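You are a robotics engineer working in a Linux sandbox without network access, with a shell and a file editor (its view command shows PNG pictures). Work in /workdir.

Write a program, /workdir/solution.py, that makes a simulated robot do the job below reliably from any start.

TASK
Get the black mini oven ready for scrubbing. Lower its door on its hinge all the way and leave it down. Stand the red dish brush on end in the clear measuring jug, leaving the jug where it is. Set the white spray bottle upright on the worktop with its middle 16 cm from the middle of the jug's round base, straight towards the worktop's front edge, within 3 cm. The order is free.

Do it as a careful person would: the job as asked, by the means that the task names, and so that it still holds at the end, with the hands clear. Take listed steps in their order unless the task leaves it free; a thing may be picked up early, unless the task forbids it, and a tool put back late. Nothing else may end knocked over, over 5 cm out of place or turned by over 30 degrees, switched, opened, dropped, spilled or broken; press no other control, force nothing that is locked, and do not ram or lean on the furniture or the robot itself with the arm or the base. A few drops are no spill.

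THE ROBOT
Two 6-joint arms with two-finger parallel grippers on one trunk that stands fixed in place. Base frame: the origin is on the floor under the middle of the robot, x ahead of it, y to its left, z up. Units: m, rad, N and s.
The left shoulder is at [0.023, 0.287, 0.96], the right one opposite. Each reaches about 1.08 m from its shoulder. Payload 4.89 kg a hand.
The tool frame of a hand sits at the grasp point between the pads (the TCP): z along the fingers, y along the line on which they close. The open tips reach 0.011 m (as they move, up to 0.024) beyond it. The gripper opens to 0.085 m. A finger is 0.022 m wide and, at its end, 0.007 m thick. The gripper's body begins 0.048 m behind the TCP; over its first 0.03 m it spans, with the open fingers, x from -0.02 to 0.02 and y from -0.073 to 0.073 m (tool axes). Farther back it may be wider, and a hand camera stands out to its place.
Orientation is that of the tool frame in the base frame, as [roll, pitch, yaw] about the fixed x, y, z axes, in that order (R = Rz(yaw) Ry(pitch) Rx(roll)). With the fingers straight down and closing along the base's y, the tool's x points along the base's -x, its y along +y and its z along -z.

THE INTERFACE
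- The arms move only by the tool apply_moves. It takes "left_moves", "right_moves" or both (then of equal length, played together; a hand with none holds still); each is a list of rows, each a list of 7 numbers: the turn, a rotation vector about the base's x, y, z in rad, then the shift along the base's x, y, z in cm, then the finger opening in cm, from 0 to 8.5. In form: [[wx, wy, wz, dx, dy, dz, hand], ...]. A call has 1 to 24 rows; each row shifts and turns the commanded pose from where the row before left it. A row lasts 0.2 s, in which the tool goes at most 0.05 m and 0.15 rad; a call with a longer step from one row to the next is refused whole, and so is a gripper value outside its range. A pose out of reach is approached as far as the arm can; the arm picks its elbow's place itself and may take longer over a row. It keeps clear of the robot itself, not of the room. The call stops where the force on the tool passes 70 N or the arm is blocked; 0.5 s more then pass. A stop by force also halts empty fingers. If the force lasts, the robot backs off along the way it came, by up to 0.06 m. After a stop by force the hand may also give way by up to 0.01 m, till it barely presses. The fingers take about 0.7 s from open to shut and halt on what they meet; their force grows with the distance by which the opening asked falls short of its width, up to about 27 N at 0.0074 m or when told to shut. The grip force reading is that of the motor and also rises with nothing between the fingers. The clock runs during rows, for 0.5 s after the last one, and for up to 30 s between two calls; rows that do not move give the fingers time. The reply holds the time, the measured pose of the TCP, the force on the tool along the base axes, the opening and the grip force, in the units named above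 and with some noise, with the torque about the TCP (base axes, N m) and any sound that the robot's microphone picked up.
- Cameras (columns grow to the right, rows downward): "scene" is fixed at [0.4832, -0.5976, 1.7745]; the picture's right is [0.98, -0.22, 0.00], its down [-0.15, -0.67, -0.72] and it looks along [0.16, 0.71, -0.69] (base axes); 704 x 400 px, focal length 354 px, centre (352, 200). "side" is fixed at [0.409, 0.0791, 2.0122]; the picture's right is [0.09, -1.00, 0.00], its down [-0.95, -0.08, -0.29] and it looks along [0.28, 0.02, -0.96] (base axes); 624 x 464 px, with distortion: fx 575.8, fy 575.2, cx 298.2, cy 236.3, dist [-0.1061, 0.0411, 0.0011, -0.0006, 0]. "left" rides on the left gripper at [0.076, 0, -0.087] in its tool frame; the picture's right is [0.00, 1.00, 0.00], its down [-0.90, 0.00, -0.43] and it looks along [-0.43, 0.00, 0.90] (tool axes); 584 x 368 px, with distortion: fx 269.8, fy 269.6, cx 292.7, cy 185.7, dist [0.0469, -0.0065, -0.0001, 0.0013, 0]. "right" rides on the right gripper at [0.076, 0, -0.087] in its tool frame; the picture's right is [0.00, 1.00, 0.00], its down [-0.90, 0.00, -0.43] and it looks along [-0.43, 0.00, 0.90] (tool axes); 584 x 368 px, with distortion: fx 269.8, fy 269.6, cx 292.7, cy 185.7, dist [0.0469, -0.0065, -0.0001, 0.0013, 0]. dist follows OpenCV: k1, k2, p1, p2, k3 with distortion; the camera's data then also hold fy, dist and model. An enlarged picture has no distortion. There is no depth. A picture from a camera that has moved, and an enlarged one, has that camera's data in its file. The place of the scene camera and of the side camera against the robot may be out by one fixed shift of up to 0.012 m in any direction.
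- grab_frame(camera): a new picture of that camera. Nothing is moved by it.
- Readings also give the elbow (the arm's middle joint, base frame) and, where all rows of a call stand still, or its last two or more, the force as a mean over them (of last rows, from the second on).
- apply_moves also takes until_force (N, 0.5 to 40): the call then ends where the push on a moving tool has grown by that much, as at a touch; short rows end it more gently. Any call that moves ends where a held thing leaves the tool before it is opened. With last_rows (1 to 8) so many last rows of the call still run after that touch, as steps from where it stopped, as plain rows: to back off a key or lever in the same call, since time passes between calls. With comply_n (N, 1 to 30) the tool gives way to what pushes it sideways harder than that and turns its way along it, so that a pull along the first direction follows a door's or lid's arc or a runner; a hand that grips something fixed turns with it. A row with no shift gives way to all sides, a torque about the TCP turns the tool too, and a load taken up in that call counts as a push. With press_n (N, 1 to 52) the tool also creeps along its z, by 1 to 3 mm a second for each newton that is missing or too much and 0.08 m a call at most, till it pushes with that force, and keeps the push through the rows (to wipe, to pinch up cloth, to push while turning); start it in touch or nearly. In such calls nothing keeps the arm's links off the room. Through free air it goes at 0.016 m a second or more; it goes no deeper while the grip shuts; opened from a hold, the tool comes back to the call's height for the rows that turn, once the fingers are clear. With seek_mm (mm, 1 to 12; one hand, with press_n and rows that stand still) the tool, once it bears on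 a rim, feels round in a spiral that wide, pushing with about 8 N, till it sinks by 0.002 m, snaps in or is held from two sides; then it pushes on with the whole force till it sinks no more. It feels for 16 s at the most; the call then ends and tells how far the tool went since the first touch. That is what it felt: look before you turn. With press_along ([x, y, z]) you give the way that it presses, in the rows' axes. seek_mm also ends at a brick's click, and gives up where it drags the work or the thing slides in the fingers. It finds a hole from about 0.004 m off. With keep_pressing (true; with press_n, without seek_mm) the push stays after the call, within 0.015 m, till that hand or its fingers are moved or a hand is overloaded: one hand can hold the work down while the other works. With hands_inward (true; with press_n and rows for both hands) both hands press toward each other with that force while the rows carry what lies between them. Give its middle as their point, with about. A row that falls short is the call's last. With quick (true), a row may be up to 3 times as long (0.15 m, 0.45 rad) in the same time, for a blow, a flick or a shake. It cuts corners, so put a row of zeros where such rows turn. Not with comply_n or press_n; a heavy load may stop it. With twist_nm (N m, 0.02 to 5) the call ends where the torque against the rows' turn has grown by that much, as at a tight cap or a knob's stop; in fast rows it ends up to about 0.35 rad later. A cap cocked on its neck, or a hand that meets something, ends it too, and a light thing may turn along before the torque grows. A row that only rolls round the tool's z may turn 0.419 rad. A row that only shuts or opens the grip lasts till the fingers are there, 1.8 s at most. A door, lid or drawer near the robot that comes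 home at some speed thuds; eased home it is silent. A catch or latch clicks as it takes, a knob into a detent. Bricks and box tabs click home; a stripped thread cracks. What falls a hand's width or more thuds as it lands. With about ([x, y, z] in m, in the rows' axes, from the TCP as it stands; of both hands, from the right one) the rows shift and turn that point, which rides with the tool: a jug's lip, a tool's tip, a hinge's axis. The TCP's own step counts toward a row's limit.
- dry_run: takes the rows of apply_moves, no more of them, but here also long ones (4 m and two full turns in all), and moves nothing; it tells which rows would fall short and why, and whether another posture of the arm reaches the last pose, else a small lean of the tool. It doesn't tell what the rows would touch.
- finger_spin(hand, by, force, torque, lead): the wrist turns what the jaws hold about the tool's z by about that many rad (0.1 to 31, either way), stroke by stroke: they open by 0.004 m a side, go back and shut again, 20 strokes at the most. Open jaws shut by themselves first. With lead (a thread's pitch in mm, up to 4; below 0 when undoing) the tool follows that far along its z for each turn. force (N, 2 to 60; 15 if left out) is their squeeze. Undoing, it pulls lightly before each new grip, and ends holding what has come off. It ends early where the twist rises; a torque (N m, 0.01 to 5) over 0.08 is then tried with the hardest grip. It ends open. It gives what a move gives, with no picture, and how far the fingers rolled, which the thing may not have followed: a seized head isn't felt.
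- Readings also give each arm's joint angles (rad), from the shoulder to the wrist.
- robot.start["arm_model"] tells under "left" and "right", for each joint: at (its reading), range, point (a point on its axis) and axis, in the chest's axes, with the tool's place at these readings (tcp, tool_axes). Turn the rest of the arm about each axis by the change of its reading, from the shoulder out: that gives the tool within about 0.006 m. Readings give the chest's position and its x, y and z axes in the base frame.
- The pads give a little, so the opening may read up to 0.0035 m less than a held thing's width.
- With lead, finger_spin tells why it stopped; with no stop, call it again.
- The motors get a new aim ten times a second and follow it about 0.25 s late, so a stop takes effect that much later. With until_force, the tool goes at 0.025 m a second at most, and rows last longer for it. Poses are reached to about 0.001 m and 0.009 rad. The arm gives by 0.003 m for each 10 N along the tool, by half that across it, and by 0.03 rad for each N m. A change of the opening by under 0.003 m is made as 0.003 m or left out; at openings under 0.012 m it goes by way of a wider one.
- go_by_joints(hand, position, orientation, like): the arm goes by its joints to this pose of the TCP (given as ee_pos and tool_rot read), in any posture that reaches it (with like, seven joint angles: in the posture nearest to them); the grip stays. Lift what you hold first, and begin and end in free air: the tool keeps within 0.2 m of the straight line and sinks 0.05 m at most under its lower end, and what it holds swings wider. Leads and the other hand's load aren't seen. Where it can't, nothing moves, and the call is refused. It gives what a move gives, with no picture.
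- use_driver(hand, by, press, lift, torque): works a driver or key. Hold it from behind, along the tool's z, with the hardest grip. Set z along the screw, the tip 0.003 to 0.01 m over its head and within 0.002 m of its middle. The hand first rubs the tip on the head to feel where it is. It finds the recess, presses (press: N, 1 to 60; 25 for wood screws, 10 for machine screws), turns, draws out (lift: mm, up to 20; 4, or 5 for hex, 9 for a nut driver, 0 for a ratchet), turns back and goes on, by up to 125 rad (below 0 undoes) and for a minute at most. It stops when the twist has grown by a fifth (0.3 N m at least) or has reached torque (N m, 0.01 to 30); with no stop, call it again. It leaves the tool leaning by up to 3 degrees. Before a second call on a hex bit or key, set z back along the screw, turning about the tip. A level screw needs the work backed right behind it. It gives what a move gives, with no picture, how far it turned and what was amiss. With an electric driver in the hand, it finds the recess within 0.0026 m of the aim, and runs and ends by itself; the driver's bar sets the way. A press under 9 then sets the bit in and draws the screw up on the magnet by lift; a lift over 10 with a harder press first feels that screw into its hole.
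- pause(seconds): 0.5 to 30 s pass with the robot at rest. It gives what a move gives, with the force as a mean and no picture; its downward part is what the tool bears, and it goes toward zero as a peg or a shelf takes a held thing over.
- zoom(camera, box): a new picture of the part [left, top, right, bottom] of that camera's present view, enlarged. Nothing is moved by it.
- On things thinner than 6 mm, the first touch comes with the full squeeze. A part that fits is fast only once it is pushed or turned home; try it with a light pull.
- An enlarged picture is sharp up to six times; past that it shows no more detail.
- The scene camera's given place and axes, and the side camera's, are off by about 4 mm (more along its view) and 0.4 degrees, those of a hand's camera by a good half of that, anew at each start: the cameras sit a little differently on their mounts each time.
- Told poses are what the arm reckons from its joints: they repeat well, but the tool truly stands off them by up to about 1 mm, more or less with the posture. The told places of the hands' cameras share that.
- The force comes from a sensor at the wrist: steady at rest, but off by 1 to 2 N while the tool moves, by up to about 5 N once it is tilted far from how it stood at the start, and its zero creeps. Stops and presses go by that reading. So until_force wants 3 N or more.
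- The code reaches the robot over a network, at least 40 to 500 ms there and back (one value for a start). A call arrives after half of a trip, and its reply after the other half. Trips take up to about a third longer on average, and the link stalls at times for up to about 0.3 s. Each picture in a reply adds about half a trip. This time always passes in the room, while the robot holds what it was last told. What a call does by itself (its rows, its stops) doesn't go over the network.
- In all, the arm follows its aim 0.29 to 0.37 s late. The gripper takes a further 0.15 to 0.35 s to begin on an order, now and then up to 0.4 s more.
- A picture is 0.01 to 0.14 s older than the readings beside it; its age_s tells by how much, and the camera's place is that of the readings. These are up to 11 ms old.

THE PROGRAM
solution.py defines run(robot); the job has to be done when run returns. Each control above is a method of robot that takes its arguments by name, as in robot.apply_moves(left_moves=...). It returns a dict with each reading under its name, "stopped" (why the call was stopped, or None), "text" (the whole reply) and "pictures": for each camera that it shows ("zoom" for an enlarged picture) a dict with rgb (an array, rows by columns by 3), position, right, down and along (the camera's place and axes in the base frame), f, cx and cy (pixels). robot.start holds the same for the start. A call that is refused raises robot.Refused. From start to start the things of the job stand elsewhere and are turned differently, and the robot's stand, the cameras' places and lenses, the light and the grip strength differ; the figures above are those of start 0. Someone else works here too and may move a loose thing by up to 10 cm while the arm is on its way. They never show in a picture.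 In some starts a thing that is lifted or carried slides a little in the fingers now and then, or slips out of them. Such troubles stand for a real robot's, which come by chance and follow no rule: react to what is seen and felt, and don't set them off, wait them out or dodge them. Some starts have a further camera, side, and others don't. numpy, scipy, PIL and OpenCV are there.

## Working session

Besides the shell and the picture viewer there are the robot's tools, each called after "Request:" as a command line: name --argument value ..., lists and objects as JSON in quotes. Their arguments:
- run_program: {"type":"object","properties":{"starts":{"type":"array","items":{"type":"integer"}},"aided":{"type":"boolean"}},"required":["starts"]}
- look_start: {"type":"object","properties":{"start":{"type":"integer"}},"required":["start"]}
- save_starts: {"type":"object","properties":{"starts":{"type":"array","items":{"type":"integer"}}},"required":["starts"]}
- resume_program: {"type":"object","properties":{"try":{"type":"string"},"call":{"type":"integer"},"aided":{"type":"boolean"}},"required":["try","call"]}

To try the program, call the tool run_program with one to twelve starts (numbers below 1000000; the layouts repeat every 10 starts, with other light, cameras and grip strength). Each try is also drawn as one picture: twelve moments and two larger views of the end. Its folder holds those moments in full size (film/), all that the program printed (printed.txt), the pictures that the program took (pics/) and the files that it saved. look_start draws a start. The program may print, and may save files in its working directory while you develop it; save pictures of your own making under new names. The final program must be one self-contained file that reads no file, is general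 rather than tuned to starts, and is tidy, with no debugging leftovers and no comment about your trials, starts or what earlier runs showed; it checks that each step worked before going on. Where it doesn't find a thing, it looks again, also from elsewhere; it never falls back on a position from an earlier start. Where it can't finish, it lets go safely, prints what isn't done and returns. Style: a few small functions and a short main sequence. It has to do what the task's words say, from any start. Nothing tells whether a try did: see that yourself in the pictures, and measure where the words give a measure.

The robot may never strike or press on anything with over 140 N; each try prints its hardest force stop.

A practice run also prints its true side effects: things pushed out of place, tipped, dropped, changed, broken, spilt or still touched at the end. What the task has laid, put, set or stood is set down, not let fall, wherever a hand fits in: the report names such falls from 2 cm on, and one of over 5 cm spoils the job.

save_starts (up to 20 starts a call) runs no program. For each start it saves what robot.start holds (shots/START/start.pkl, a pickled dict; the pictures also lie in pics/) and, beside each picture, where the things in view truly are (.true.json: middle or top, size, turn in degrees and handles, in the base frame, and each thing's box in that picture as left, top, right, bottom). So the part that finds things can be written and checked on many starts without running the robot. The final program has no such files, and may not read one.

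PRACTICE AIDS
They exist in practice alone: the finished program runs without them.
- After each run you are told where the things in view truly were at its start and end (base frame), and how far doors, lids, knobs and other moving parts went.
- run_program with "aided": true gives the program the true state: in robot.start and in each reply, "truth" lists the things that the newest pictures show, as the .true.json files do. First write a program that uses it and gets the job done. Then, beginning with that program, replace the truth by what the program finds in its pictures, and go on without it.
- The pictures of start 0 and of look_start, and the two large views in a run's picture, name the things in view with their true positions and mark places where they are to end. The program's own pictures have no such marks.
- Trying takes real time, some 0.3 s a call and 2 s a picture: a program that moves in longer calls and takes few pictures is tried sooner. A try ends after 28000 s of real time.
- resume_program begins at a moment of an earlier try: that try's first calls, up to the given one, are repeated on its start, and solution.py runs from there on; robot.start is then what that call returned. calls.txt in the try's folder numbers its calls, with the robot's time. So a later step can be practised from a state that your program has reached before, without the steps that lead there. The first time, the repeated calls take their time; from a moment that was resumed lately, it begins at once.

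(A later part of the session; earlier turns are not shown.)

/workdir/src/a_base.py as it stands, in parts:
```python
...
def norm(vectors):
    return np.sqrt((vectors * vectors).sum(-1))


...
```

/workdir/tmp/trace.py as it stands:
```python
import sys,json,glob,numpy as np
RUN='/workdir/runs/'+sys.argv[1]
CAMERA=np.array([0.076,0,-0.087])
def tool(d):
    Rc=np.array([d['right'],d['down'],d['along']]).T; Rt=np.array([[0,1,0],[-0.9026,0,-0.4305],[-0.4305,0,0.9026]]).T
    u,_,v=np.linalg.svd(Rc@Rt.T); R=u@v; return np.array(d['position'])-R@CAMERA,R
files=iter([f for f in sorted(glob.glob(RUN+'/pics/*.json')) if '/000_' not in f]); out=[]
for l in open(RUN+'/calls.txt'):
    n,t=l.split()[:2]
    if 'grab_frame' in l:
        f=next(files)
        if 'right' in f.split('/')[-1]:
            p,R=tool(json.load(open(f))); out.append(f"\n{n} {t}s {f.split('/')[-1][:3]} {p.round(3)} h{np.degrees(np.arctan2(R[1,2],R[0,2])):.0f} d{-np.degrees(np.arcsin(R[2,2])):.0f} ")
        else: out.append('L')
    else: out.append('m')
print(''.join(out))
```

Request:
run_program --starts '[96,97,98,99,100,101,102,103]'

```text
start 96: the program ran to its end; ended at 217 s after 147 calls; force stops 0; side effects: none; picture: runs/032_start96/film.png
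truly, at the start (base frame, m): mini oven door middle [0.777, 0.409, 1.053], turned to -0.0 degrees (shut 0.0, open 88.0); dish brush middle [0.756, -0.118, 0.93], turned -126.0 degrees; jug top [0.933, -0.128, 0.914], turned -90.0 degrees; spray bottle middle [0.976, 0.085, 1.045], turned -90.0 degrees
truly, at the end (base frame, m): mini oven door middle [0.657, 0.409, 0.948], turned to 82.7 degrees (shut 0.0, open 88.0); dish brush middle [0.932, -0.167, 1.028], turned 72.0 degrees; jug top [0.933, -0.128, 0.914], turned -90.0 degrees; spray bottle middle [0.772, -0.127, 1.045], turned -90.0 degrees; right red kitchen unit worktop top [0.858, 0.372, 0.91], turned -90.0 degrees; spray bottle trigger middle [0.772, -0.091, 1.135], turned to -0.0 degrees (shut 0.0, open 20.0); mini oven temperature dial middle [0.763, 0.188, 1.102], turned to 0.0 degrees (shut 0.0, open 270.0); mini oven timer dial middle [0.763, 0.188, 1.004], turned to 0.0 degrees (shut 0.0, open 270.0)
truly, parts that move: mini oven door turns from 0 (shut) to 88 (open) degrees: -0 at the start, -0 to 82.7 on the way, 82.7 at the end; mini oven temperature dial turns from 0 (shut) to 270 (open) degrees: 0 at the start, 0 to 0 on the way, 0 at the end; mini oven timer dial turns from 0 (shut) to 270 (open) degrees: 0 at the start, 0 to 0 on the way, 0 at the end; spray bottle trigger turns from 0 (shut) to 20 (open) degrees: -0 at the start, -0 to -0 on the way, -0 at the end; top right red kitchen unit drawer slides from 0 (shut) to 475 (open) mm: 0 at the start, 0 to 0 on the way, 0 at the end; second right red kitchen unit drawer slides from 0 (shut) to 475 (open) mm: 0 at the start, 0 to 0 on the way, 0 at the end; right red kitchen unit cupboard door turns from 0 (shut) to 94 (open) degrees: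 0 at the start, 0 to 0 on the way, 0 at the end

start 97: the program ran to its end; ended at 209 s after 148 calls; force stops 0; side effects: none; picture: runs/032_start97/film.png
truly, at the start (base frame, m): mini oven door middle [0.777, 0.359, 1.053], turned to -0.0 degrees (shut 0.0, open 88.0); dish brush middle [0.722, -0.176, 0.93], turned -117.0 degrees; jug top [0.934, -0.178, 0.914], turned -90.0 degrees; spray bottle middle [0.97, 0.018, 1.045], turned -90.0 degrees
truly, at the end (base frame, m): mini oven door middle [0.657, 0.359, 0.948], turned to 82.7 degrees (shut 0.0, open 88.0); dish brush middle [0.921, -0.212, 1.026], turned 42.0 degrees; jug top [0.934, -0.178, 0.914], turned -90.0 degrees; spray bottle middle [0.771, -0.175, 1.045], turned -91.0 degrees; right red kitchen unit worktop top [0.858, 0.322, 0.91], turned -90.0 degrees; spray bottle trigger middle [0.772, -0.138, 1.135], turned to -0.0 degrees (shut 0.0, open 20.0); mini oven temperature dial middle [0.763, 0.138, 1.102], turned to 0.0 degrees (shut 0.0, open 270.0); tea box middle [0.925, -0.364, 1.509], turned -91.0 degrees; mini oven timer dial middle [0.763, 0.138, 1.004], turned to 0.0 degrees (shut 0.0, open 270.0)
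truly, parts that move: mini oven door turns from 0 (shut) to 88 (open) degrees: -0 at the start, -0 to 82.7 on the way, 82.7 at the end; mini oven temperature dial turns from 0 (shut) to 270 (open) degrees: 0 at the start, 0 to 0 on the way, 0 at the end; mini oven timer dial turns from 0 (shut) to 270 (open) degrees: 0 at the start, 0 to 0 on the way, 0 at the end; spray bottle trigger turns from 0 (shut) to 20 (open) degrees: -0 at the start, -0 to -0 on the way, -0 at the end; top right red kitchen unit drawer slides from 0 (shut) to 475 (open) mm: 0 at the start, 0 to 0 on the way, 0 at the end; second right red kitchen unit drawer slides from 0 (shut) to 475 (open) mm: 0 at the start, 0 to 0 on the way, 0 at the end; right red kitchen unit cupboard door turns from 0 (shut) to 94 (open) degrees: 0 at the start, 0 to 0 on the way, 0 at the end

start 98: the program ran to its end; ended at 283 s after 194 calls; force stops 0; side effects: none; picture: runs/032_start98/film.png
truly, at the start (base frame, m): mini oven door middle [0.627, 0.359, 1.053], turned to -0.0 degrees (shut 0.0, open 88.0); dish brush middle [0.53, -0.107, 0.93], turned 61.0 degrees; jug top [0.705, -0.184, 0.914], turned -90.0 degrees; spray bottle middle [0.814, 0.041, 1.045], turned -90.0 degrees; mini oven temperature dial middle [0.613, 0.138, 1.102], turned to 0.0 degrees (shut 0.0, open 270.0); mini oven timer dial middle [0.613, 0.138, 1.004], turned to 0.0 degrees (shut 0.0, open 270.0)
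truly, at the end (base frame, m): mini oven door middle [0.507, 0.359, 0.948], turned to 82.7 degrees (shut 0.0, open 88.0); dish brush middle [0.708, -0.219, 1.025], turned 83.0 degrees; jug top [0.71, -0.187, 0.914], turned -93.0 degrees; spray bottle middle [0.548, -0.197, 1.045], turned -100.0 degrees; right red kitchen unit worktop top [0.708, 0.322, 0.91], turned -90.0 degrees; spray bottle trigger middle [0.555, -0.16, 1.135], turned to -0.0 degrees (shut 0.0, open 20.0); mini oven temperature dial middle [0.613, 0.138, 1.102], turned to 0.0 degrees (shut 0.0, open 270.0); mini oven timer dial middle [0.613, 0.138, 1.004], turned to 0.0 degrees (shut 0.0, open 270.0); measuring jug middle [0.709, -0.201, 0.982], turned -93.0 degrees
truly, parts that move: mini oven door turns from 0 (shut) to 88 (open) degrees: -0 at the start, -0 to 82.7 on the way, 82.7 at the end; mini oven temperature dial turns from 0 (shut) to 270 (open) degrees: 0 at the start, 0 to 0 on the way, 0 at the end; mini oven timer dial turns from 0 (shut) to 270 (open) degrees: 0 at the start, 0 to 0 on the way, 0 at the end; spray bottle trigger turns from 0 (shut) to 20 (open) degrees: -0 at the start, -0 to -0 on the way, -0 at the end; top right red kitchen unit drawer slides from 0 (shut) to 475 (open) mm: 0 at the start, 0 to 0 on the way, 0 at the end; second right red kitchen unit drawer slides from 0 (shut) to 475 (open) mm: 0 at the start, 0 to 0 on the way, 0 at the end; right red kitchen unit cupboard door turns from 0 (shut) to 94 (open) degrees: 0 at the start, 0 to 0 on the way, 0 at the end
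stand_brush: the brush slipped out

start 99: the program ran to its end; ended at 282 s after 150 calls; force stops 0; side effects: none; picture: runs/032_start99/film.png
truly, at the start (base frame, m): mini oven door middle [0.827, 0.259, 1.053], turned to -0.0 degrees (shut 0.0, open 88.0); dish brush middle [0.729, -0.039, 0.93], turned 65.0 degrees; jug top [0.968, -0.313, 0.914], turned -90.0 degrees; spray bottle middle [1.027, -0.122, 1.045], turned -90.0 degrees
truly, at the end (base frame, m): mini oven door middle [0.707, 0.259, 0.948], turned to 82.7 degrees (shut 0.0, open 88.0); dish brush middle [0.975, -0.348, 1.024], turned 74.0 degrees; jug top [0.968, -0.313, 0.914], turned -90.0 degrees; spray bottle middle [0.808, -0.314, 1.045], turned -91.0 degrees; right red kitchen unit worktop top [0.908, 0.223, 0.91], turned -90.0 degrees; spray bottle trigger middle [0.808, -0.277, 1.135], turned to -0.0 degrees (shut 0.0, open 20.0); mini oven temperature dial middle [0.813, 0.039, 1.102], turned to 0.0 degrees (shut 0.0, open 270.0); mini oven timer dial middle [0.813, 0.039, 1.004], turned to 0.0 degrees (shut 0.0, open 270.0)
truly, parts that move: mini oven door turns from 0 (shut) to 88 (open) degrees: -0 at the start, -0 to 82.7 on the way, 82.7 at the end; mini oven temperature dial turns from 0 (shut) to 270 (open) degrees: 0 at the start, 0 to 0 on the way, 0 at the end; mini oven timer dial turns from 0 (shut) to 270 (open) degrees: 0 at the start, 0 to 0 on the way, 0 at the end; spray bottle trigger turns from 0 (shut) to 20 (open) degrees: -0 at the start, -0 to -0 on the way, -0 at the end; top right red kitchen unit drawer slides from 0 (shut) to 475 (open) mm: 0 at the start, 0 to 0 on the way, 0 at the end

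start 100: the program ran to its end; ended at 300 s after 180 calls; force stops 0; side effects: none; picture: runs/032_start100/film.png
truly, at the start (base frame, m): mini oven door middle [0.727, 0.309, 1.053], turned to -0.0 degrees (shut 0.0, open 88.0); dish brush middle [0.591, -0.17, 0.93], turned 103.0 degrees; jug top [0.757, -0.135, 0.914], turned -90.0 degrees; spray bottle middle [0.859, -0.048, 1.045], turned -90.0 degrees
truly, at the end (base frame, m): mini oven door middle [0.607, 0.309, 0.948], turned to 82.7 degrees (shut 0.0, open 88.0); dish brush middle [0.747, -0.17, 1.026], turned 48.0 degrees; jug top [0.757, -0.135, 0.914], turned -90.0 degrees; spray bottle middle [0.601, -0.135, 1.045], turned -109.0 degrees; right red kitchen unit worktop top [0.808, 0.272, 0.91], turned -90.0 degrees; spray bottle trigger middle [0.613, -0.101, 1.135], turned to -0.0 degrees (shut 0.0, open 20.0); mini oven temperature dial middle [0.713, 0.088, 1.102], turned to 0.0 degrees (shut 0.0, open 270.0); mini oven timer dial middle [0.713, 0.088, 1.004], turned to 0.0 degrees (shut 0.0, open 270.0); measuring jug middle [0.757, -0.15, 0.982], turned -90.0 degrees
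truly, parts that move: mini oven door turns from 0 (shut) to 88 (open) degrees: -0 at the start, -0 to 82.7 on the way, 82.7 at the end; mini oven temperature dial turns from 0 (shut) to 270 (open) degrees: 0 at the start, 0 to 0 on the way, 0 at the end; spray bottle trigger turns from 0 (shut) to 20 (open) degrees: -0 at the start, -0 to -0 on the way, -0 at the end; mini oven timer dial turns from 0 (shut) to 270 (open) degrees: 0 at the start, 0 to 0 on the way, 0 at the end; top right red kitchen unit drawer slides from 0 (shut) to 475 (open) mm: 0 at the start, 0 to 0 on the way, 0 at the end; second right red kitchen unit drawer slides from 0 (shut) to 475 (open) mm: 0 at the start, 0 to 0 on the way, 0 at the end; right red kitchen unit cupboard door turns from 0 (shut) to 94 (open) degrees: 0 at the start, 0 to 0 on the way, 0 at the end

start 101: the program ran to its end; ended at 279 s after 153 calls; force stops 0; side effects: none; picture: runs/032_start101/film.png
truly, at the start (base frame, m): mini oven door middle [0.777, 0.309, 1.053], turned to -0.0 degrees (shut 0.0, open 88.0); dish brush middle [0.613, -0.163, 0.93], turned 121.0 degrees; jug top [0.8, -0.198, 0.914], turned -90.0 degrees; spray bottle middle [0.886, -0.047, 1.045], turned -90.0 degrees
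truly, at the end (base frame, m): mini oven door middle [0.657, 0.309, 0.948], turned to 82.7 degrees (shut 0.0, open 88.0); dish brush middle [0.772, -0.214, 1.024], turned 17.0 degrees; jug top [0.8, -0.198, 0.914], turned -90.0 degrees; spray bottle middle [0.639, -0.193, 1.045], turned -100.0 degrees; right red kitchen unit worktop top [0.858, 0.272, 0.91], turned -90.0 degrees; spray bottle trigger middle [0.646, -0.157, 1.135], turned to -0.0 degrees (shut 0.0, open 20.0); mini oven temperature dial middle [0.763, 0.088, 1.102], turned to 0.0 degrees (shut 0.0, open 270.0); measuring jug middle [0.8, -0.213, 0.982], turned -90.0 degrees; mini oven timer dial middle [0.763, 0.088, 1.004], turned to 0.0 degrees (shut 0.0, open 270.0)
truly, parts that move: mini oven door turns from 0 (shut) to 88 (open) degrees: -0 at the start, -0 to 82.7 on the way, 82.7 at the end; mini oven temperature dial turns from 0 (shut) to 270 (open) degrees: 0 at the start, 0 to 0 on the way, 0 at the end; spray bottle trigger turns from 0 (shut) to 20 (open) degrees: -0 at the start, -0 to -0 on the way, -0 at the end; mini oven timer dial turns from 0 (shut) to 270 (open) degrees: 0 at the start, 0 to 0 on the way, 0 at the end; top right red kitchen unit drawer slides from 0 (shut) to 475 (open) mm: 0 at the start, 0 to 0 on the way, 0 at the end; second right red kitchen unit drawer slides from 0 (shut) to 475 (open) mm: 0 at the start, 0 to 0 on the way, 0 at the end; right red kitchen unit cupboard door turns from 0 (shut) to 94 (open) degrees: 0 at the start, 0 to 0 on the way, 0 at the end

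start 102: the program ran to its end; ended at 267 s after 165 calls; force stops 0; side effects: none; picture: runs/032_start102/film.png
truly, at the start (base frame, m): mini oven door middle [0.777, 0.309, 1.053], turned to -0.0 degrees (shut 0.0, open 88.0); dish brush middle [0.63, -0.013, 0.93], turned 36.0 degrees; jug top [0.884, -0.217, 0.914], turned -90.0 degrees; spray bottle middle [0.945, -0.037, 1.045], turned -90.0 degrees
truly, at the end (base frame, m): mini oven door middle [0.657, 0.309, 0.948], turned to 82.7 degrees (shut 0.0, open 88.0); dish brush middle [0.865, -0.248, 1.025], turned 37.0 degrees; jug top [0.884, -0.217, 0.914], turned -90.0 degrees; spray bottle middle [0.722, -0.212, 1.045], turned -94.0 degrees; right red kitchen unit worktop top [0.858, 0.272, 0.91], turned -90.0 degrees; spray bottle trigger middle [0.725, -0.175, 1.135], turned to -0.0 degrees (shut 0.0, open 20.0); mini oven temperature dial middle [0.763, 0.088, 1.102], turned to 0.0 degrees (shut 0.0, open 270.0); mini oven timer dial middle [0.763, 0.088, 1.004], turned to 0.0 degrees (shut 0.0, open 270.0)
truly, parts that move: mini oven door turns from 0 (shut) to 88 (open) degrees: -0 at the start, -0 to 82.7 on the way, 82.7 at the end; mini oven temperature dial turns from 0 (shut) to 270 (open) degrees: 0 at the start, 0 to 0 on the way, 0 at the end; mini oven timer dial turns from 0 (shut) to 270 (open) degrees: 0 at the start, 0 to 0 on the way, 0 at the end; spray bottle trigger turns from 0 (shut) to 20 (open) degrees: -0 at the start, -0 to -0 on the way, -0 at the end; top right red kitchen unit drawer slides from 0 (shut) to 475 (open) mm: 0 at the start, 0 to 0 on the way, 0 at the end; right red kitchen unit cupboard door turns from 0 (shut) to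 94 (open) degrees: 0 at the start, 0 to 0 on the way, 0 at the end

start 103: the program ran to its end; ended at 252 s after 149 calls; force stops 0; side effects: none; picture: runs/032_start103/film.png
truly, at the start (base frame, m): mini oven door middle [0.827, 0.309, 1.053], turned to -0.0 degrees (shut 0.0, open 88.0); dish brush middle [0.851, -0.103, 0.93], turned 140.0 degrees; jug top [0.93, -0.328, 0.914], turned -90.0 degrees; spray bottle middle [1.024, -0.141, 1.045], turned -90.0 degrees
truly, at the end (base frame, m): mini oven door middle [0.707, 0.309, 0.948], turned to 82.7 degrees (shut 0.0, open 88.0); dish brush middle [0.913, -0.368, 1.031], turned 52.0 degrees; jug top [0.93, -0.328, 0.914], turned -90.0 degrees; spray bottle middle [0.771, -0.328, 1.045], turned -94.0 degrees; right red kitchen unit worktop top [0.908, 0.272, 0.91], turned -90.0 degrees; spray bottle trigger middle [0.773, -0.292, 1.135], turned to -0.0 degrees (shut 0.0, open 20.0); mini oven temperature dial middle [0.813, 0.088, 1.102], turned to 0.0 degrees (shut 0.0, open 270.0); tea box middle [0.975, -0.414, 1.509], turned -91.0 degrees; mini oven timer dial middle [0.813, 0.088, 1.004], turned to 0.0 degrees (shut 0.0, open 270.0)
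truly, parts that move: mini oven door turns from 0 (shut) to 88 (open) degrees: -0 at the start, -0 to 82.7 on the way, 82.7 at the end; mini oven temperature dial turns from 0 (shut) to 270 (open) degrees: 0 at the start, 0 to 0 on the way, 0 at the end; mini oven timer dial turns from 0 (shut) to 270 (open) degrees: 0 at the start, 0 to 0 on the way, 0 at the end; spray bottle trigger turns from 0 (shut) to 20 (open) degrees: -0 at the start, -0 to -0 on the way, -0 at the end; top right red kitchen unit drawer slides from 0 (shut) to 475 (open) mm: 0 at the start, 0 to 0 on the way, 0 at the end; second right red kitchen unit drawer slides from 0 (shut) to 475 (open) mm: 0 at the start, 0 to 0 on the way, 0 at the end
```

```bash
cd /workdir && python3 - <<'EOF'
import numpy as np
d={95:((.808,-.187),(.808,-.187),(.647,-.182)),104:((.889,-.156),(.889,-.156),(.731,-.155)),96:((.933,-.128),(.933,-.128),(.772,-.127)),
97:((.934,-.178),(.934,-.178),(.771,-.175)),98:((.705,-.184),(.71,-.187),(.548,-.197)),99:((.968,-.313),(.968,-.313),(.808,-.314)),
100:((.757,-.135),(.757,-.135),(.601,-.135)),101:((.8,-.198),(.8,-.198),(.639,-.193)),102:((.884,-.217),(.884,-.217),(.722,-.212)),103:((.93,-.328),(.93,-.328),(.771,-.328))}
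for k,(a,b,c) in sorted(d.items()):
    a,b,c=map(np.array,(a,b,c))
    print(k,'jug moved %.0f mm'%(1000*np.linalg.norm(a-b)),'bottle off goal %.0f mm'%(1000*np.linalg.norm(c-b+[.16,0])))
EOF
for s in runs/031_* runs/032_*; do echo "$s: $(cat $s/printed.txt)"; done; python3 tmp/trace.py 032_start98 | head -50 | cut -c1-150
```

```text
95 jug moved 0 mm bottle off goal 5 mm
96 jug moved 0 mm bottle off goal 1 mm
97 jug moved 0 mm bottle off goal 4 mm
98 jug moved 6 mm bottle off goal 10 mm
99 jug moved 0 mm bottle off goal 1 mm
100 jug moved 0 mm bottle off goal 4 mm
101 jug moved 0 mm bottle off goal 5 mm
102 jug moved 0 mm bottle off goal 5 mm
103 jug moved 0 mm bottle off goal 1 mm
104 jug moved 0 mm bottle off goal 2 mm
runs/031_start104: 
runs/031_start95: 
runs/032_start100: 
runs/032_start101: 
runs/032_start102: 
runs/032_start103: 
runs/032_start96: 
runs/032_start97: 
runs/032_start98: stand_brush: the brush slipped out
runs/032_start99: 
mmL
4 3.9s 004 [ 0.36 -0.12  1.3 ] h0 d62 mmL
8 7.6s 009 [ 0.425 -0.032  1.301] h-8 d76 mLm
12 12.7s 014 [ 0.42  -0.277  1.308] h27 d74 mL
15 20.4s 018 [ 0.438 -0.248  1.237] h22 d77 mL
18 23.1s 021 [ 0.457 -0.22   1.166] h27 d80 mL
21 25.8s 025 [ 0.477 -0.192  1.095] h43 d81 mL
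24 28.6s 028 [ 0.496 -0.165  1.024] h61 d80 LL
27 29.5s 031 [ 0.496 -0.165  1.024] h61 d80 mL
30 33.1s 035 [ 0.505 -0.156  0.976] h61 d80 mmmL
35 40.5s 041 [ 0.509 -0.149  0.976] h62 d81 LmL
39 44.5s 046 [ 0.509 -0.168  0.986] h5 d75 mmmmmm
46 58.3s 055 [ 0.425 -0.031  1.302] h-8 d77 Lm
49 61.0s 059 [ 0.42  -0.277  1.307] h27 d74 mL
52 67.8s 063 [ 0.447 -0.276  1.248] h44 d75 mL
55 70.3s 066 [ 0.475 -0.275  1.19 ] h57 d73 mL
58 72.7s 070 [ 0.502 -0.275  1.132] h64 d69 mL
61 75.2s 073 [ 0.529 -0.275  1.073] h62 d64 mL
64 77.7s 076 [ 0.557 -0.274  1.015] h55 d61 LL
67 78.6s 080 [ 0.557 -0.274  1.015] h55 d61 mL
70 82.0s 083 [ 0.574 -0.253  0.972] h56 d61 mmmL
75 89.2s 089 [ 0.586 -0.237  0.977] h56 d60 mLmL
80 94.7s 095 [ 0.546 -0.253  0.975] h46 d64 mL
83 97.0s 099 [ 0.572 -0.239  1.047] h28 d62 mL
86 99.4s 102 [ 0.598 -0.228  1.118] h19 d57 mL
89 101.7s 105 [ 0.625 -0.215  1.19 ] h17 d49 mL
92 104.0s 109 [ 0.65  -0.204  1.262] h21 d41 mLmL
97 108.9s 114 [ 0.655 -0.202  1.267] h25 d38 mL
100 111.2s 118 [ 0.678 -0.198  1.283] h34 d21 mL
103 113.2s 121 [ 0.702 -0.21   1.278] h34 d21 Lmmmmmmm
112 136.8s 133 [ 0.427 -0.032  1.302] h-8 d77 Lm
115 139.5s 136 [ 0.419 -0.276  1.306] h26 d74 mL
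118 149.1s 140 [ 0.486 -0.216  1.257] h52 d65 mL
121 151.5s 143 [ 0.552 -0.156  1.206] h66 d55 mL
124 153.7s 146 [ 0.606 -0.116  1.211] h79 d39 mL
127 155.8s 149 [ 0.659 -0.074  1.213] h92 d25 mL
130 157.9s 153 [ 0.738 -0.061  1.176] h95 d22 mL
133 160.1s 156 [ 0.819 -0.05   1.137] h97 d20 LL
136 160.8s 159 [ 0.819 -0.05   1.137] h97 d20 mL
139 164.2s 162 [ 0.816 -0.004  1.121] h93 d20 mmmL
144 170.7s 168 [0.812 0.036 1.124] h95 d20 LmL
148 178.8s 173 [ 0.726 -0.019  1.162] h89 d20 mL
151 186.3s 176 [ 0.581 -0.052  1.134] h89 d20 mL
154 193.5s 180 [ 0.545 -0.189  1.124] h85 d20 Lmmmmmmmmm
165 213.4s 192 [ 0.426 -0.032  1.302] h-6 d77 Lm
168 216.2s 196 [ 0.419 -0.276  1.307] h26 d74 mLmmmmmmmmmmmmmmLmmmm
190 276.3s 222 [ 0.426 -0.032  1.302] h-8 d77 mLm
194 283.3s 226 [ 0.419 -0.277  1.307] h26 d74 
```

View /workdir/runs/032_start98/film.png

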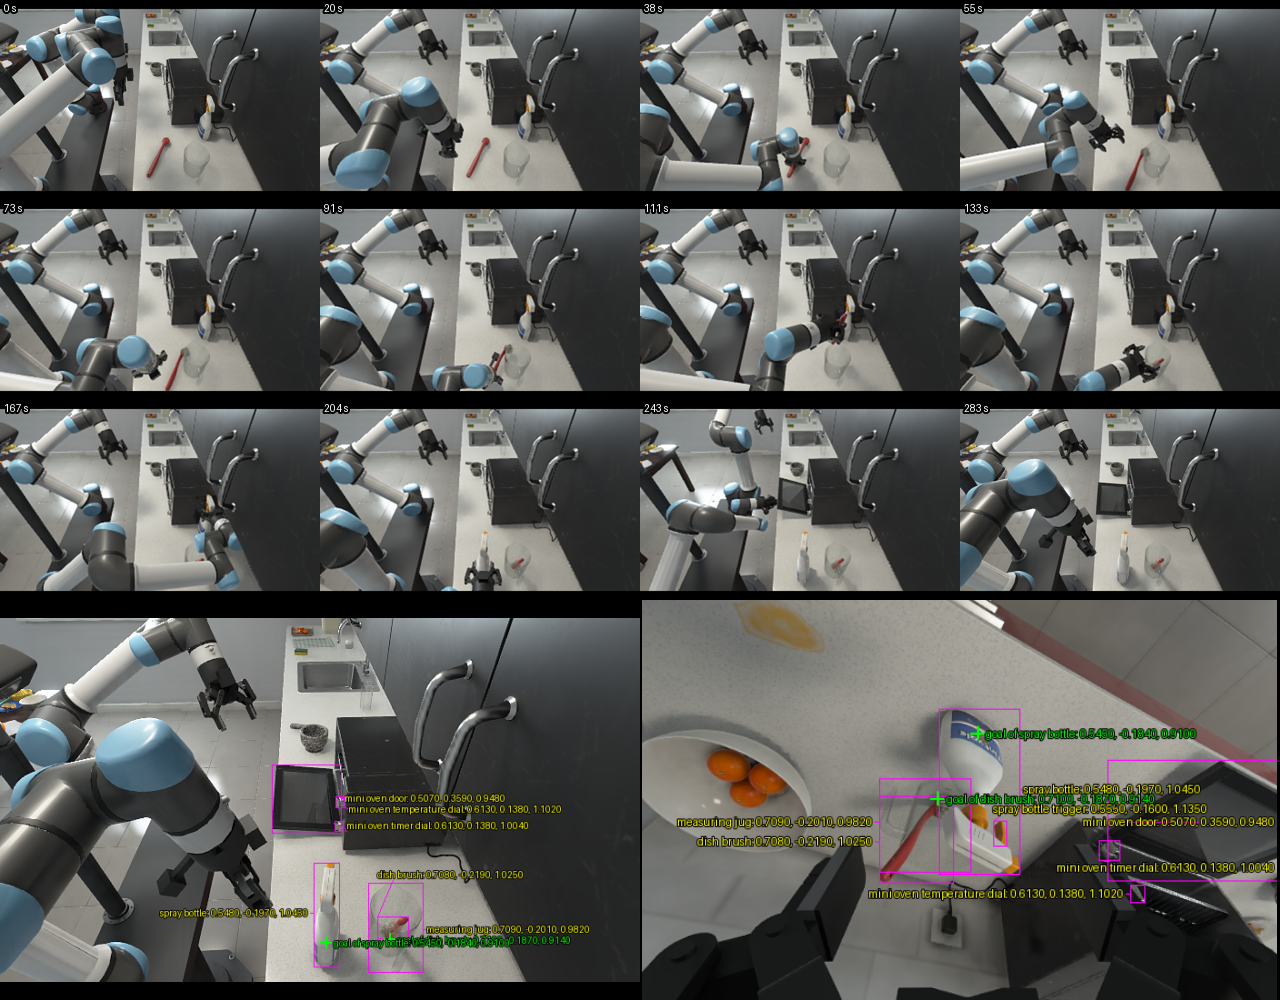

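```bash
cd /workdir && ls runs/032_start98/film && python3 - <<'EOF'
from PIL import Image, ImageDraw
import glob
fs=sorted(glob.glob('runs/032_start98/film/*'))
print(Image.open(fs[0]).size)
ims=[]
for i in (1,2,3,4,5,9):
    im=Image.open(fs[i]).convert('RGB'); w,h=im.size
    c=im.crop((int(.47*w),int(.68*h),int(.70*w),h)); c=c.resize((c.width*3,c.height*3),Image.LANCZOS)
    d=ImageDraw.Draw(c); d.text((4,4),fs[i].split('/')[-1],fill=(255,255,0))
    for x in range(0,c.width,60): d.line((x,0,x,c.height),fill=(0,160,255))
    for y in range(0,c.height,60): d.line((0,y,c.width,y),fill=(0,160,255))
    ims.append(c)
W,H=ims[0].size
o=Image.new('RGB',(W*3,H*2))
for k,c in enumerate(ims): o.paste(c,(W*(k%3),H*(k//3)))
o.save('tmp/jug98.png')
EOF
for s in 031_start104 032_start100 032_start102; do echo == $s; python3 tmp/trace.py $s | cut -c1-100; done
```

```text
00_0s.png
01_20s.png
02_38s.png
03_55s.png
04_73s.png
05_91s.png
06_111s.png
07_133s.png
08_167s.png
09_204s.png
10_243s.png
11_283s.png
(640, 400)
== 031_start104
mmL
4 4.3s 004 [ 0.36  -0.12   1.299] h-0 d62 mmL
8 9.8s 009 [ 0.53  -0.036  1.302] h-7 d77 mLm
12 15.4s 014 [ 0.522 -0.281  1.307] h26 d74 mL
15 23.4s 018 [ 0.536 -0.191  1.251] h16 d75 mL
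18 26.4s 021 [ 0.552 -0.102  1.195] h7 d77 mL
21 29.4s 025 [ 0.566 -0.011  1.14 ] h-5 d79 mL
24 32.5s 028 [0.58  0.079 1.082] h-16 d81 mL
27 35.5s 032 [0.596 0.169 1.027] h-33 d82 LL
30 37.0s 035 [0.596 0.169 1.027] h-33 d82 mL
33 40.9s 039 [0.6   0.169 0.978] h-32 d82 mmmL
38 48.9s 045 [0.604 0.166 0.978] h-36 d82 LmL
42 53.7s 050 [0.603 0.164 0.975] h-38 d82 mL
45 56.4s 053 [0.606 0.152 0.983] h-60 d82 mL
48 59.2s 057 [0.587 0.141 0.979] h-89 d82 Lmmmmmmmm
58 80.0s 070 [ 0.529 -0.036  1.303] h-8 d77 Lm
61 83.4s 074 [ 0.522 -0.281  1.307] h26 d74 mL
64 91.4s 078 [ 0.535 -0.216  1.251] h23 d77 mL
67 94.2s 081 [ 0.548 -0.15   1.193] h28 d81 mL
70 97.0s 085 [ 0.56  -0.085  1.138] h47 d83 mL
73 99.8s 088 [ 0.572 -0.019  1.081] h73 d83 mL
76 102.8s 092 [0.585 0.046 1.024] h92 d80 LL
79 104.4s 095 [0.585 0.046 1.024] h92 d80 mL
82 108.4s 099 [0.586 0.057 0.976] h89 d80 mmmL
87 116.2s 105 [0.587 0.065 0.975] h89 d80 LmL
91 120.8s 109 [0.612 0.044 0.98 ] h87 d80 mL
94 123.8s 113 [0.652 0.003 1.037] h4 d76 mL
97 126.7s 116 [ 0.691 -0.039  1.093] h-7 d60 mL
100 129.7s 119 [ 0.731 -0.08   1.149] h-4 d44 mL
103 132.6s 123 [ 0.77  -0.121  1.206] h3 d29 mL
106 135.6s 126 [ 0.81  -0.163  1.262] h12 d16 mL
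109 138.6s 130 [ 0.899 -0.181  1.254] h17 d13 Lmmmmmmm
118 162.9s 142 [ 0.529 -0.037  1.303] h-8 d77 Lm
121 166.1s 145 [ 0.523 -0.28   1.307] h27 d74 mL
124 175.2s 149 [ 0.568 -0.248  1.286] h30 d76 mL
127 179.1s 152 [ 0.577 -0.232  1.282] h85 d52 mL
130 183.0s 155 [ 0.585 -0.217  1.277] h65 d25 mL
133 185.9s 159 [ 0.679 -0.16   1.231] h61 d23 mL
136 188.8s 162 [ 0.773 -0.103  1.185] h59 d21 mL
139 191.6s 165 [ 0.867 -0.045  1.138] h56 d20 LL
142 193.1s 168 [ 0.867 -0.045  1.138] h56 d20 mL
145 197.2s 172 [ 0.894 -0.003  1.121] h54 d20 mmmL
150 204.1s 177 [0.916 0.028 1.126] h54 d20 LmL
154 209.1s 182 [0.917 0.028 1.126] h54 d20 mL
157 215.5s 185 [ 0.82  -0.028  1.126] h54 d20 mL
160 221.5s 189 [ 0.741 -0.074  1.127] h54 d20 mLmL
165 229.1s 194 [ 0.723 -0.165  1.122] h54 d15 Lmmmmmmmmm
176 251.4s 207 [ 0.529 -0.036  1.303] h-8 d77 Lm
179 254.7s 210 [ 0.521 -0.28   1.306] h25 d73 mLmmmmmmmmmmmmmmLmmmm
201 316.4s 236 [ 0.529 -0.035  1.302] h-8 d77 mLm
205 323.2s 240 [ 0.522 -0.281  1.307] h26 d74 
== 032_start100
mmL
4 4.4s 004 [ 0.36 -0.12  1.3 ] h1 d62 mmL
8 9.4s 009 [ 0.522 -0.08   1.302] h-9 d76 mLm
12 14.9s 014 [ 0.514 -0.325  1.308] h27 d73 mL
15 22.8s 018 [ 0.536 -0.303  1.237] h26 d79 mL
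18 25.6s 021 [ 0.56  -0.279  1.167] h39 d83 mL
21 28.4s 025 [ 0.582 -0.256  1.094] h79 d83 mL
24 31.3s 028 [ 0.603 -0.233  1.024] h102 d80 LL
27 32.7s 031 [ 0.603 -0.233  1.024] h102 d80 mL
30 36.7s 035 [ 0.604 -0.22   0.975] h102 d80 mmmL
35 45.0s 041 [ 0.603 -0.212  0.975] h102 d80 LmL
39 49.5s 046 [ 0.637 -0.232  0.978] h71 d81 mL
42 52.4s 049 [ 0.646 -0.213  1.051] h7 d69 mL
45 55.3s 053 [ 0.654 -0.194  1.121] h4 d50 mLmL
50 62.0s 059 [ 0.645 -0.192  1.142] h25 d45 mL
53 64.8s 062 [ 0.677 -0.18   1.203] h31 d36 mLmL
58 70.8s 068 [ 0.663 -0.173  1.21 ] h44 d33 mL
61 73.6s 072 [ 0.707 -0.155  1.26 ] h40 d28 mL
64 76.2s 075 [ 0.766 -0.159  1.259] h34 d23 Lmmmmmmm
73 100.1s 088 [ 0.522 -0.081  1.303] h-8 d77 Lm
76 103.2s 091 [ 0.514 -0.326  1.307] h27 d73 mL
79 111.3s 095 [ 0.601 -0.28   1.265] h53 d60 mL
82 114.1s 098 [ 0.687 -0.233  1.222] h67 d46 mL
85 117.0s 102 [ 0.772 -0.187  1.18 ] h80 d32 mL
88 119.8s 105 [ 0.858 -0.141  1.137] h91 d20 LL
91 121.2s 108 [ 0.858 -0.141  1.137] h91 d20 mL
94 125.4s 112 [ 0.857 -0.086  1.121] h93 d20 mmmL
99 132.6s 118 [ 0.858 -0.05   1.124] h93 d20 LmL
103 139.6s 123 [ 0.876 -0.1    1.125] h90 d20 mLmL
108 146.4s 128 [ 0.881 -0.107  1.125] h87 d20 LmL
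112 151.5s 133 [ 0.884 -0.114  1.125] h84 d20 LmL
116 156.5s 138 [ 0.884 -0.119  1.125] h83 d20 LmL
120 162.4s 142 [ 0.896 -0.144  1.133] h70 d20 mLmL
125 173.2s 149 [ 0.917 -0.264  1.165] h62 d20 mL
128 180.6s 152 [ 0.799 -0.322  1.159] h57 d20 mL
131 187.8s 156 [ 0.68  -0.381  1.153] h51 d20 mL
134 195.2s 159 [ 0.637 -0.259  1.154] h60 d21 mL
137 202.3s 163 [ 0.594 -0.136  1.153] h69 d21 Lmmmmmmmmm
148 223.7s 175 [ 0.521 -0.081  1.303] h-7 d77 Lm
151 226.8s 179 [ 0.514 -0.325  1.307] h26 d74 mLmmmmmmmmmmmmmmmmmLmmmm
176 292.4s 208 [ 0.522 -0.081  1.302] h-9 d76 mLm
180 299.6s 213 [ 0.515 -0.325  1.308] h27 d73 
== 032_start102
mmL
4 4.4s 004 [ 0.36  -0.119  1.3  ] h-0 d62 mmL
8 9.9s 009 [ 0.578 -0.081  1.301] h-6 d76 mLm
12 15.6s 014 [ 0.571 -0.325  1.307] h26 d73 mL
15 24.0s 018 [ 0.574 -0.27   1.251] h19 d75 mL
18 27.2s 021 [ 0.573 -0.215  1.194] h16 d76 mL
21 30.2s 025 [ 0.575 -0.16   1.138] h18 d78 mL
24 33.3s 028 [ 0.576 -0.107  1.082] h23 d80 mL
27 36.4s 032 [ 0.577 -0.051  1.024] h35 d80 LL
30 37.9s 035 [ 0.577 -0.051  1.024] h35 d80 mL
33 41.8s 039 [ 0.587 -0.046  0.976] h36 d80 mmmL
38 50.2s 045 [ 0.594 -0.041  0.975] h35 d80 LmL
42 55.3s 050 [ 0.622 -0.118  0.985] h28 d85 mL
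45 58.3s 053 [ 0.652 -0.195  0.994] h-11 d88 mL
48 61.5s 057 [ 0.687 -0.195  1.048] h-42 d69 mL
51 64.7s 060 [ 0.723 -0.198  1.102] h-30 d51 mL
54 67.8s 064 [ 0.758 -0.197  1.157] h-17 d34 mL
57 71.0s 067 [ 0.794 -0.199  1.21 ] h-0 d21 mL
60 74.1s 071 [ 0.828 -0.2    1.265] h18 d12 mL
63 77.1s 074 [ 0.895 -0.236  1.256] h17 d14 Lmmmmmmm
72 102.3s 087 [ 0.578 -0.08   1.303] h-8 d77 Lm
75 105.6s 090 [ 0.572 -0.326  1.307] h26 d74 mL
78 113.4s 094 [ 0.634 -0.28   1.273] h71 d68 mL
81 116.2s 097 [ 0.695 -0.234  1.24 ] h77 d53 mL
84 119.1s 100 [ 0.756 -0.189  1.206] h71 d38 mL
87 122.0s 104 [ 0.819 -0.145  1.172] h59 d26 mL
90 125.1s 107 [ 0.88  -0.1    1.138] h45 d20 LL
93 126.5s 111 [ 0.88  -0.1    1.138] h45 d20 mL
96 130.3s 114 [ 0.915 -0.068  1.121] h46 d20 mmmL
101 137.7s 120 [ 0.941 -0.042  1.126] h46 d20 mLmL
106 145.1s 126 [ 0.915 -0.055  1.145] h52 d20 mL
109 150.3s 129 [ 0.836 -0.059  1.141] h58 d16 mL
112 155.4s 133 [ 0.756 -0.066  1.138] h65 d12 mL
115 160.7s 136 [ 0.735 -0.146  1.138] h56 d12 mLmL
120 167.9s 142 [ 0.733 -0.169  1.143] h53 d11 mL
123 171.2s 145 [ 0.728 -0.196  1.141] h51 d9 mL
126 174.5s 149 [ 0.713 -0.226  1.14 ] h46 d8 Lmmmmmmmmm
137 197.4s 162 [ 0.578 -0.08   1.302] h-7 d77 Lm
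140 200.7s 165 [ 0.572 -0.326  1.307] h26 d74 mLmmmmmmmmmmmmmmmmLm
161 259.9s 190 [ 0.579 -0.08   1.302] h-7 d77 mLm
165 266.7s 195 [ 0.571 -0.325  1.308] h26 d74 
```

View /workdir/tmp/jug98.png

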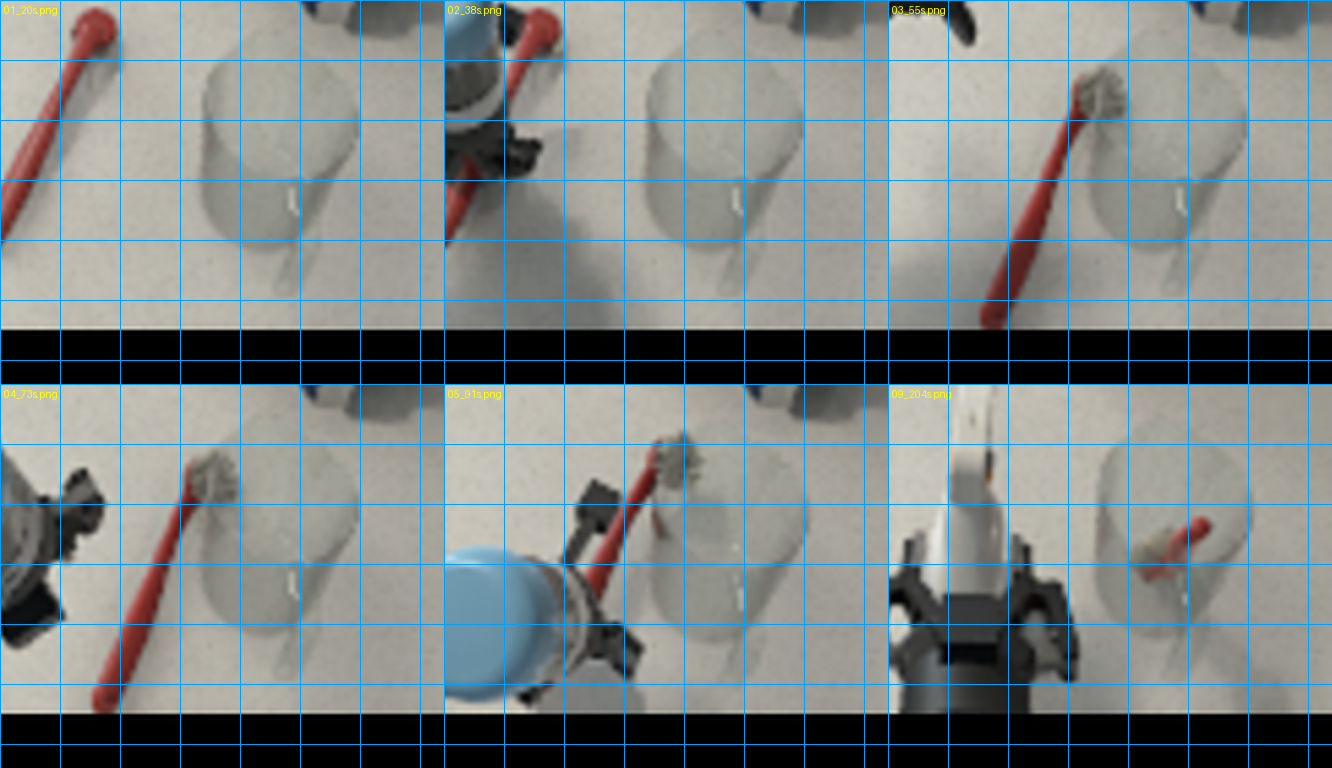

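View /workdir/runs/031_start104/film.png

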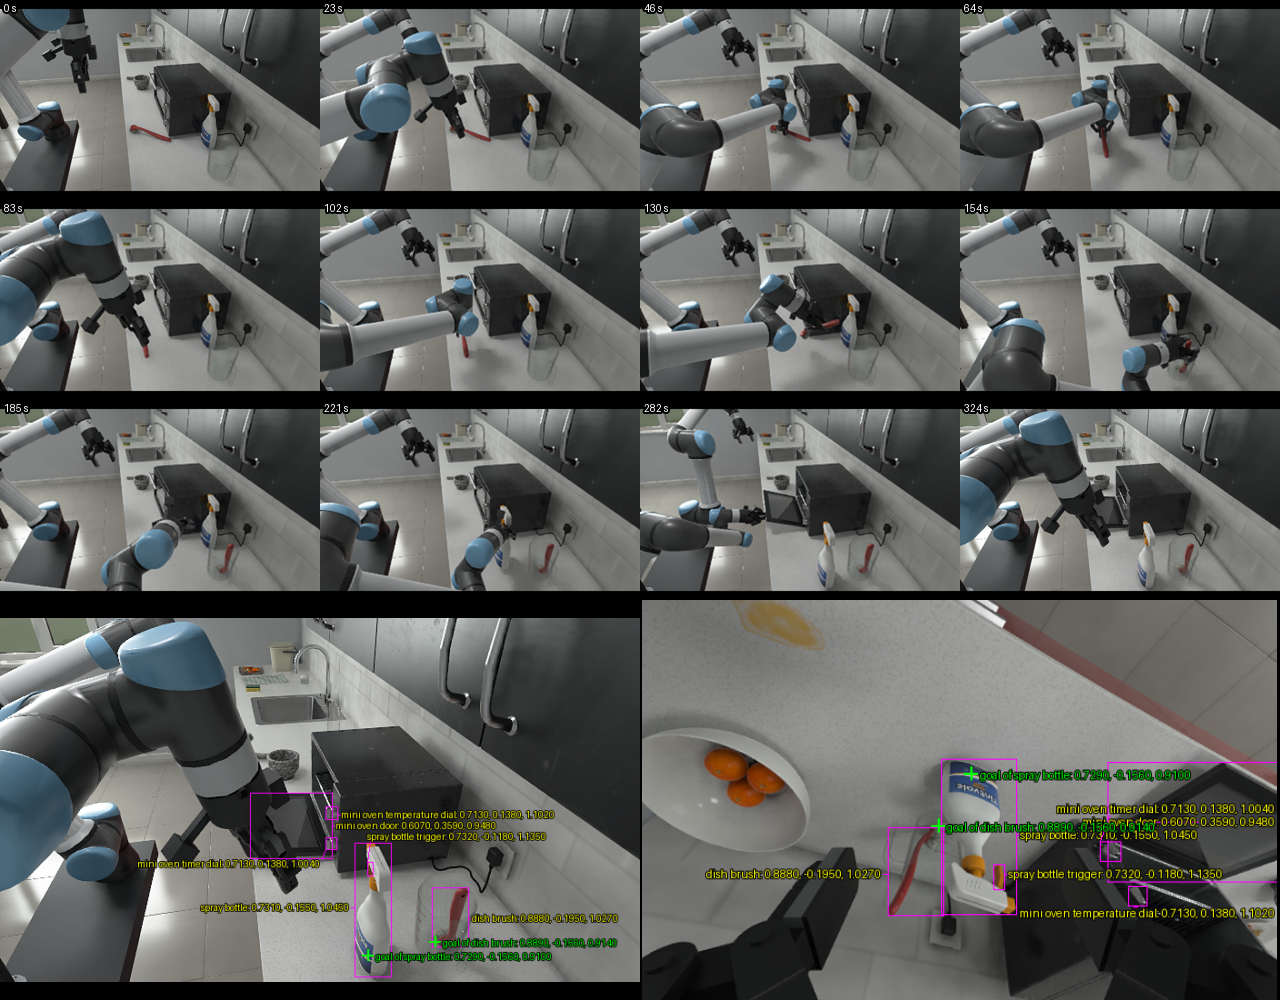

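```bash
cd /workdir && ls runs/032_start100/pics | grep png | sed -n 112,152p | tr '\n' ' '; sed -n 94,126p runs/032_start100/calls.txt | tr '\n' ';'; python3 - <<'EOF'
from PIL import Image, ImageDraw
import glob,re
fs=sorted(glob.glob('runs/032_start100/pics/*.png'))
def pick(cam,ns):
    out=[]
    for n in ns:
        c=[f for f in fs if cam in f.split('/')[-1] and int(f.split('/')[-1][:3])<=n]
        out.append(c[-1])
    return out
sel=pick('left',(118,128,138))+pick('right',(118,128,138))
o=Image.new('RGB',(584*3,368*2))
for k,f in enumerate(sel):
    im=Image.open(f).convert('RGB').rotate(180); ImageDraw.Draw(im).text((4,4),f.split('/')[-1],fill=(255,255,0))
    o.paste(im,(584*(k%3),368*(k//3)))
o.save('tmp/carry100.png')
EOF
```

```text
94 125.4 s grab_frame;95 128.1 s apply_moves;96 130.2 s apply_moves;97 131.9 s apply_moves;98 132.2 s grab_frame;99 132.6 s grab_frame;100 133.3 s grab_frame;101 138.9 s apply_moves;102 139.2 s grab_frame;103 139.6 s grab_frame;104 141.5 s apply_moves;105 141.8 s grab_frame;106 145.6 s apply_moves;107 145.9 s grab_frame;108 146.4 s grab_frame;109 147.0 s grab_frame;110 150.8 s apply_moves;111 151.1 s grab_frame;112 151.5 s grab_frame;113 152.1 s grab_frame;114 155.8 s apply_moves;115 156.0 s grab_frame;116 156.5 s grab_frame;117 157.0 s grab_frame;118 161.7 s apply_moves;119 161.9 s grab_frame;120 162.4 s grab_frame;121 164.2 s apply_moves;122 164.4 s grab_frame;123 172.6 s apply_moves;124 172.8 s grab_frame;125 173.2 s grab_frame;126 179.8 s apply_moves;
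```

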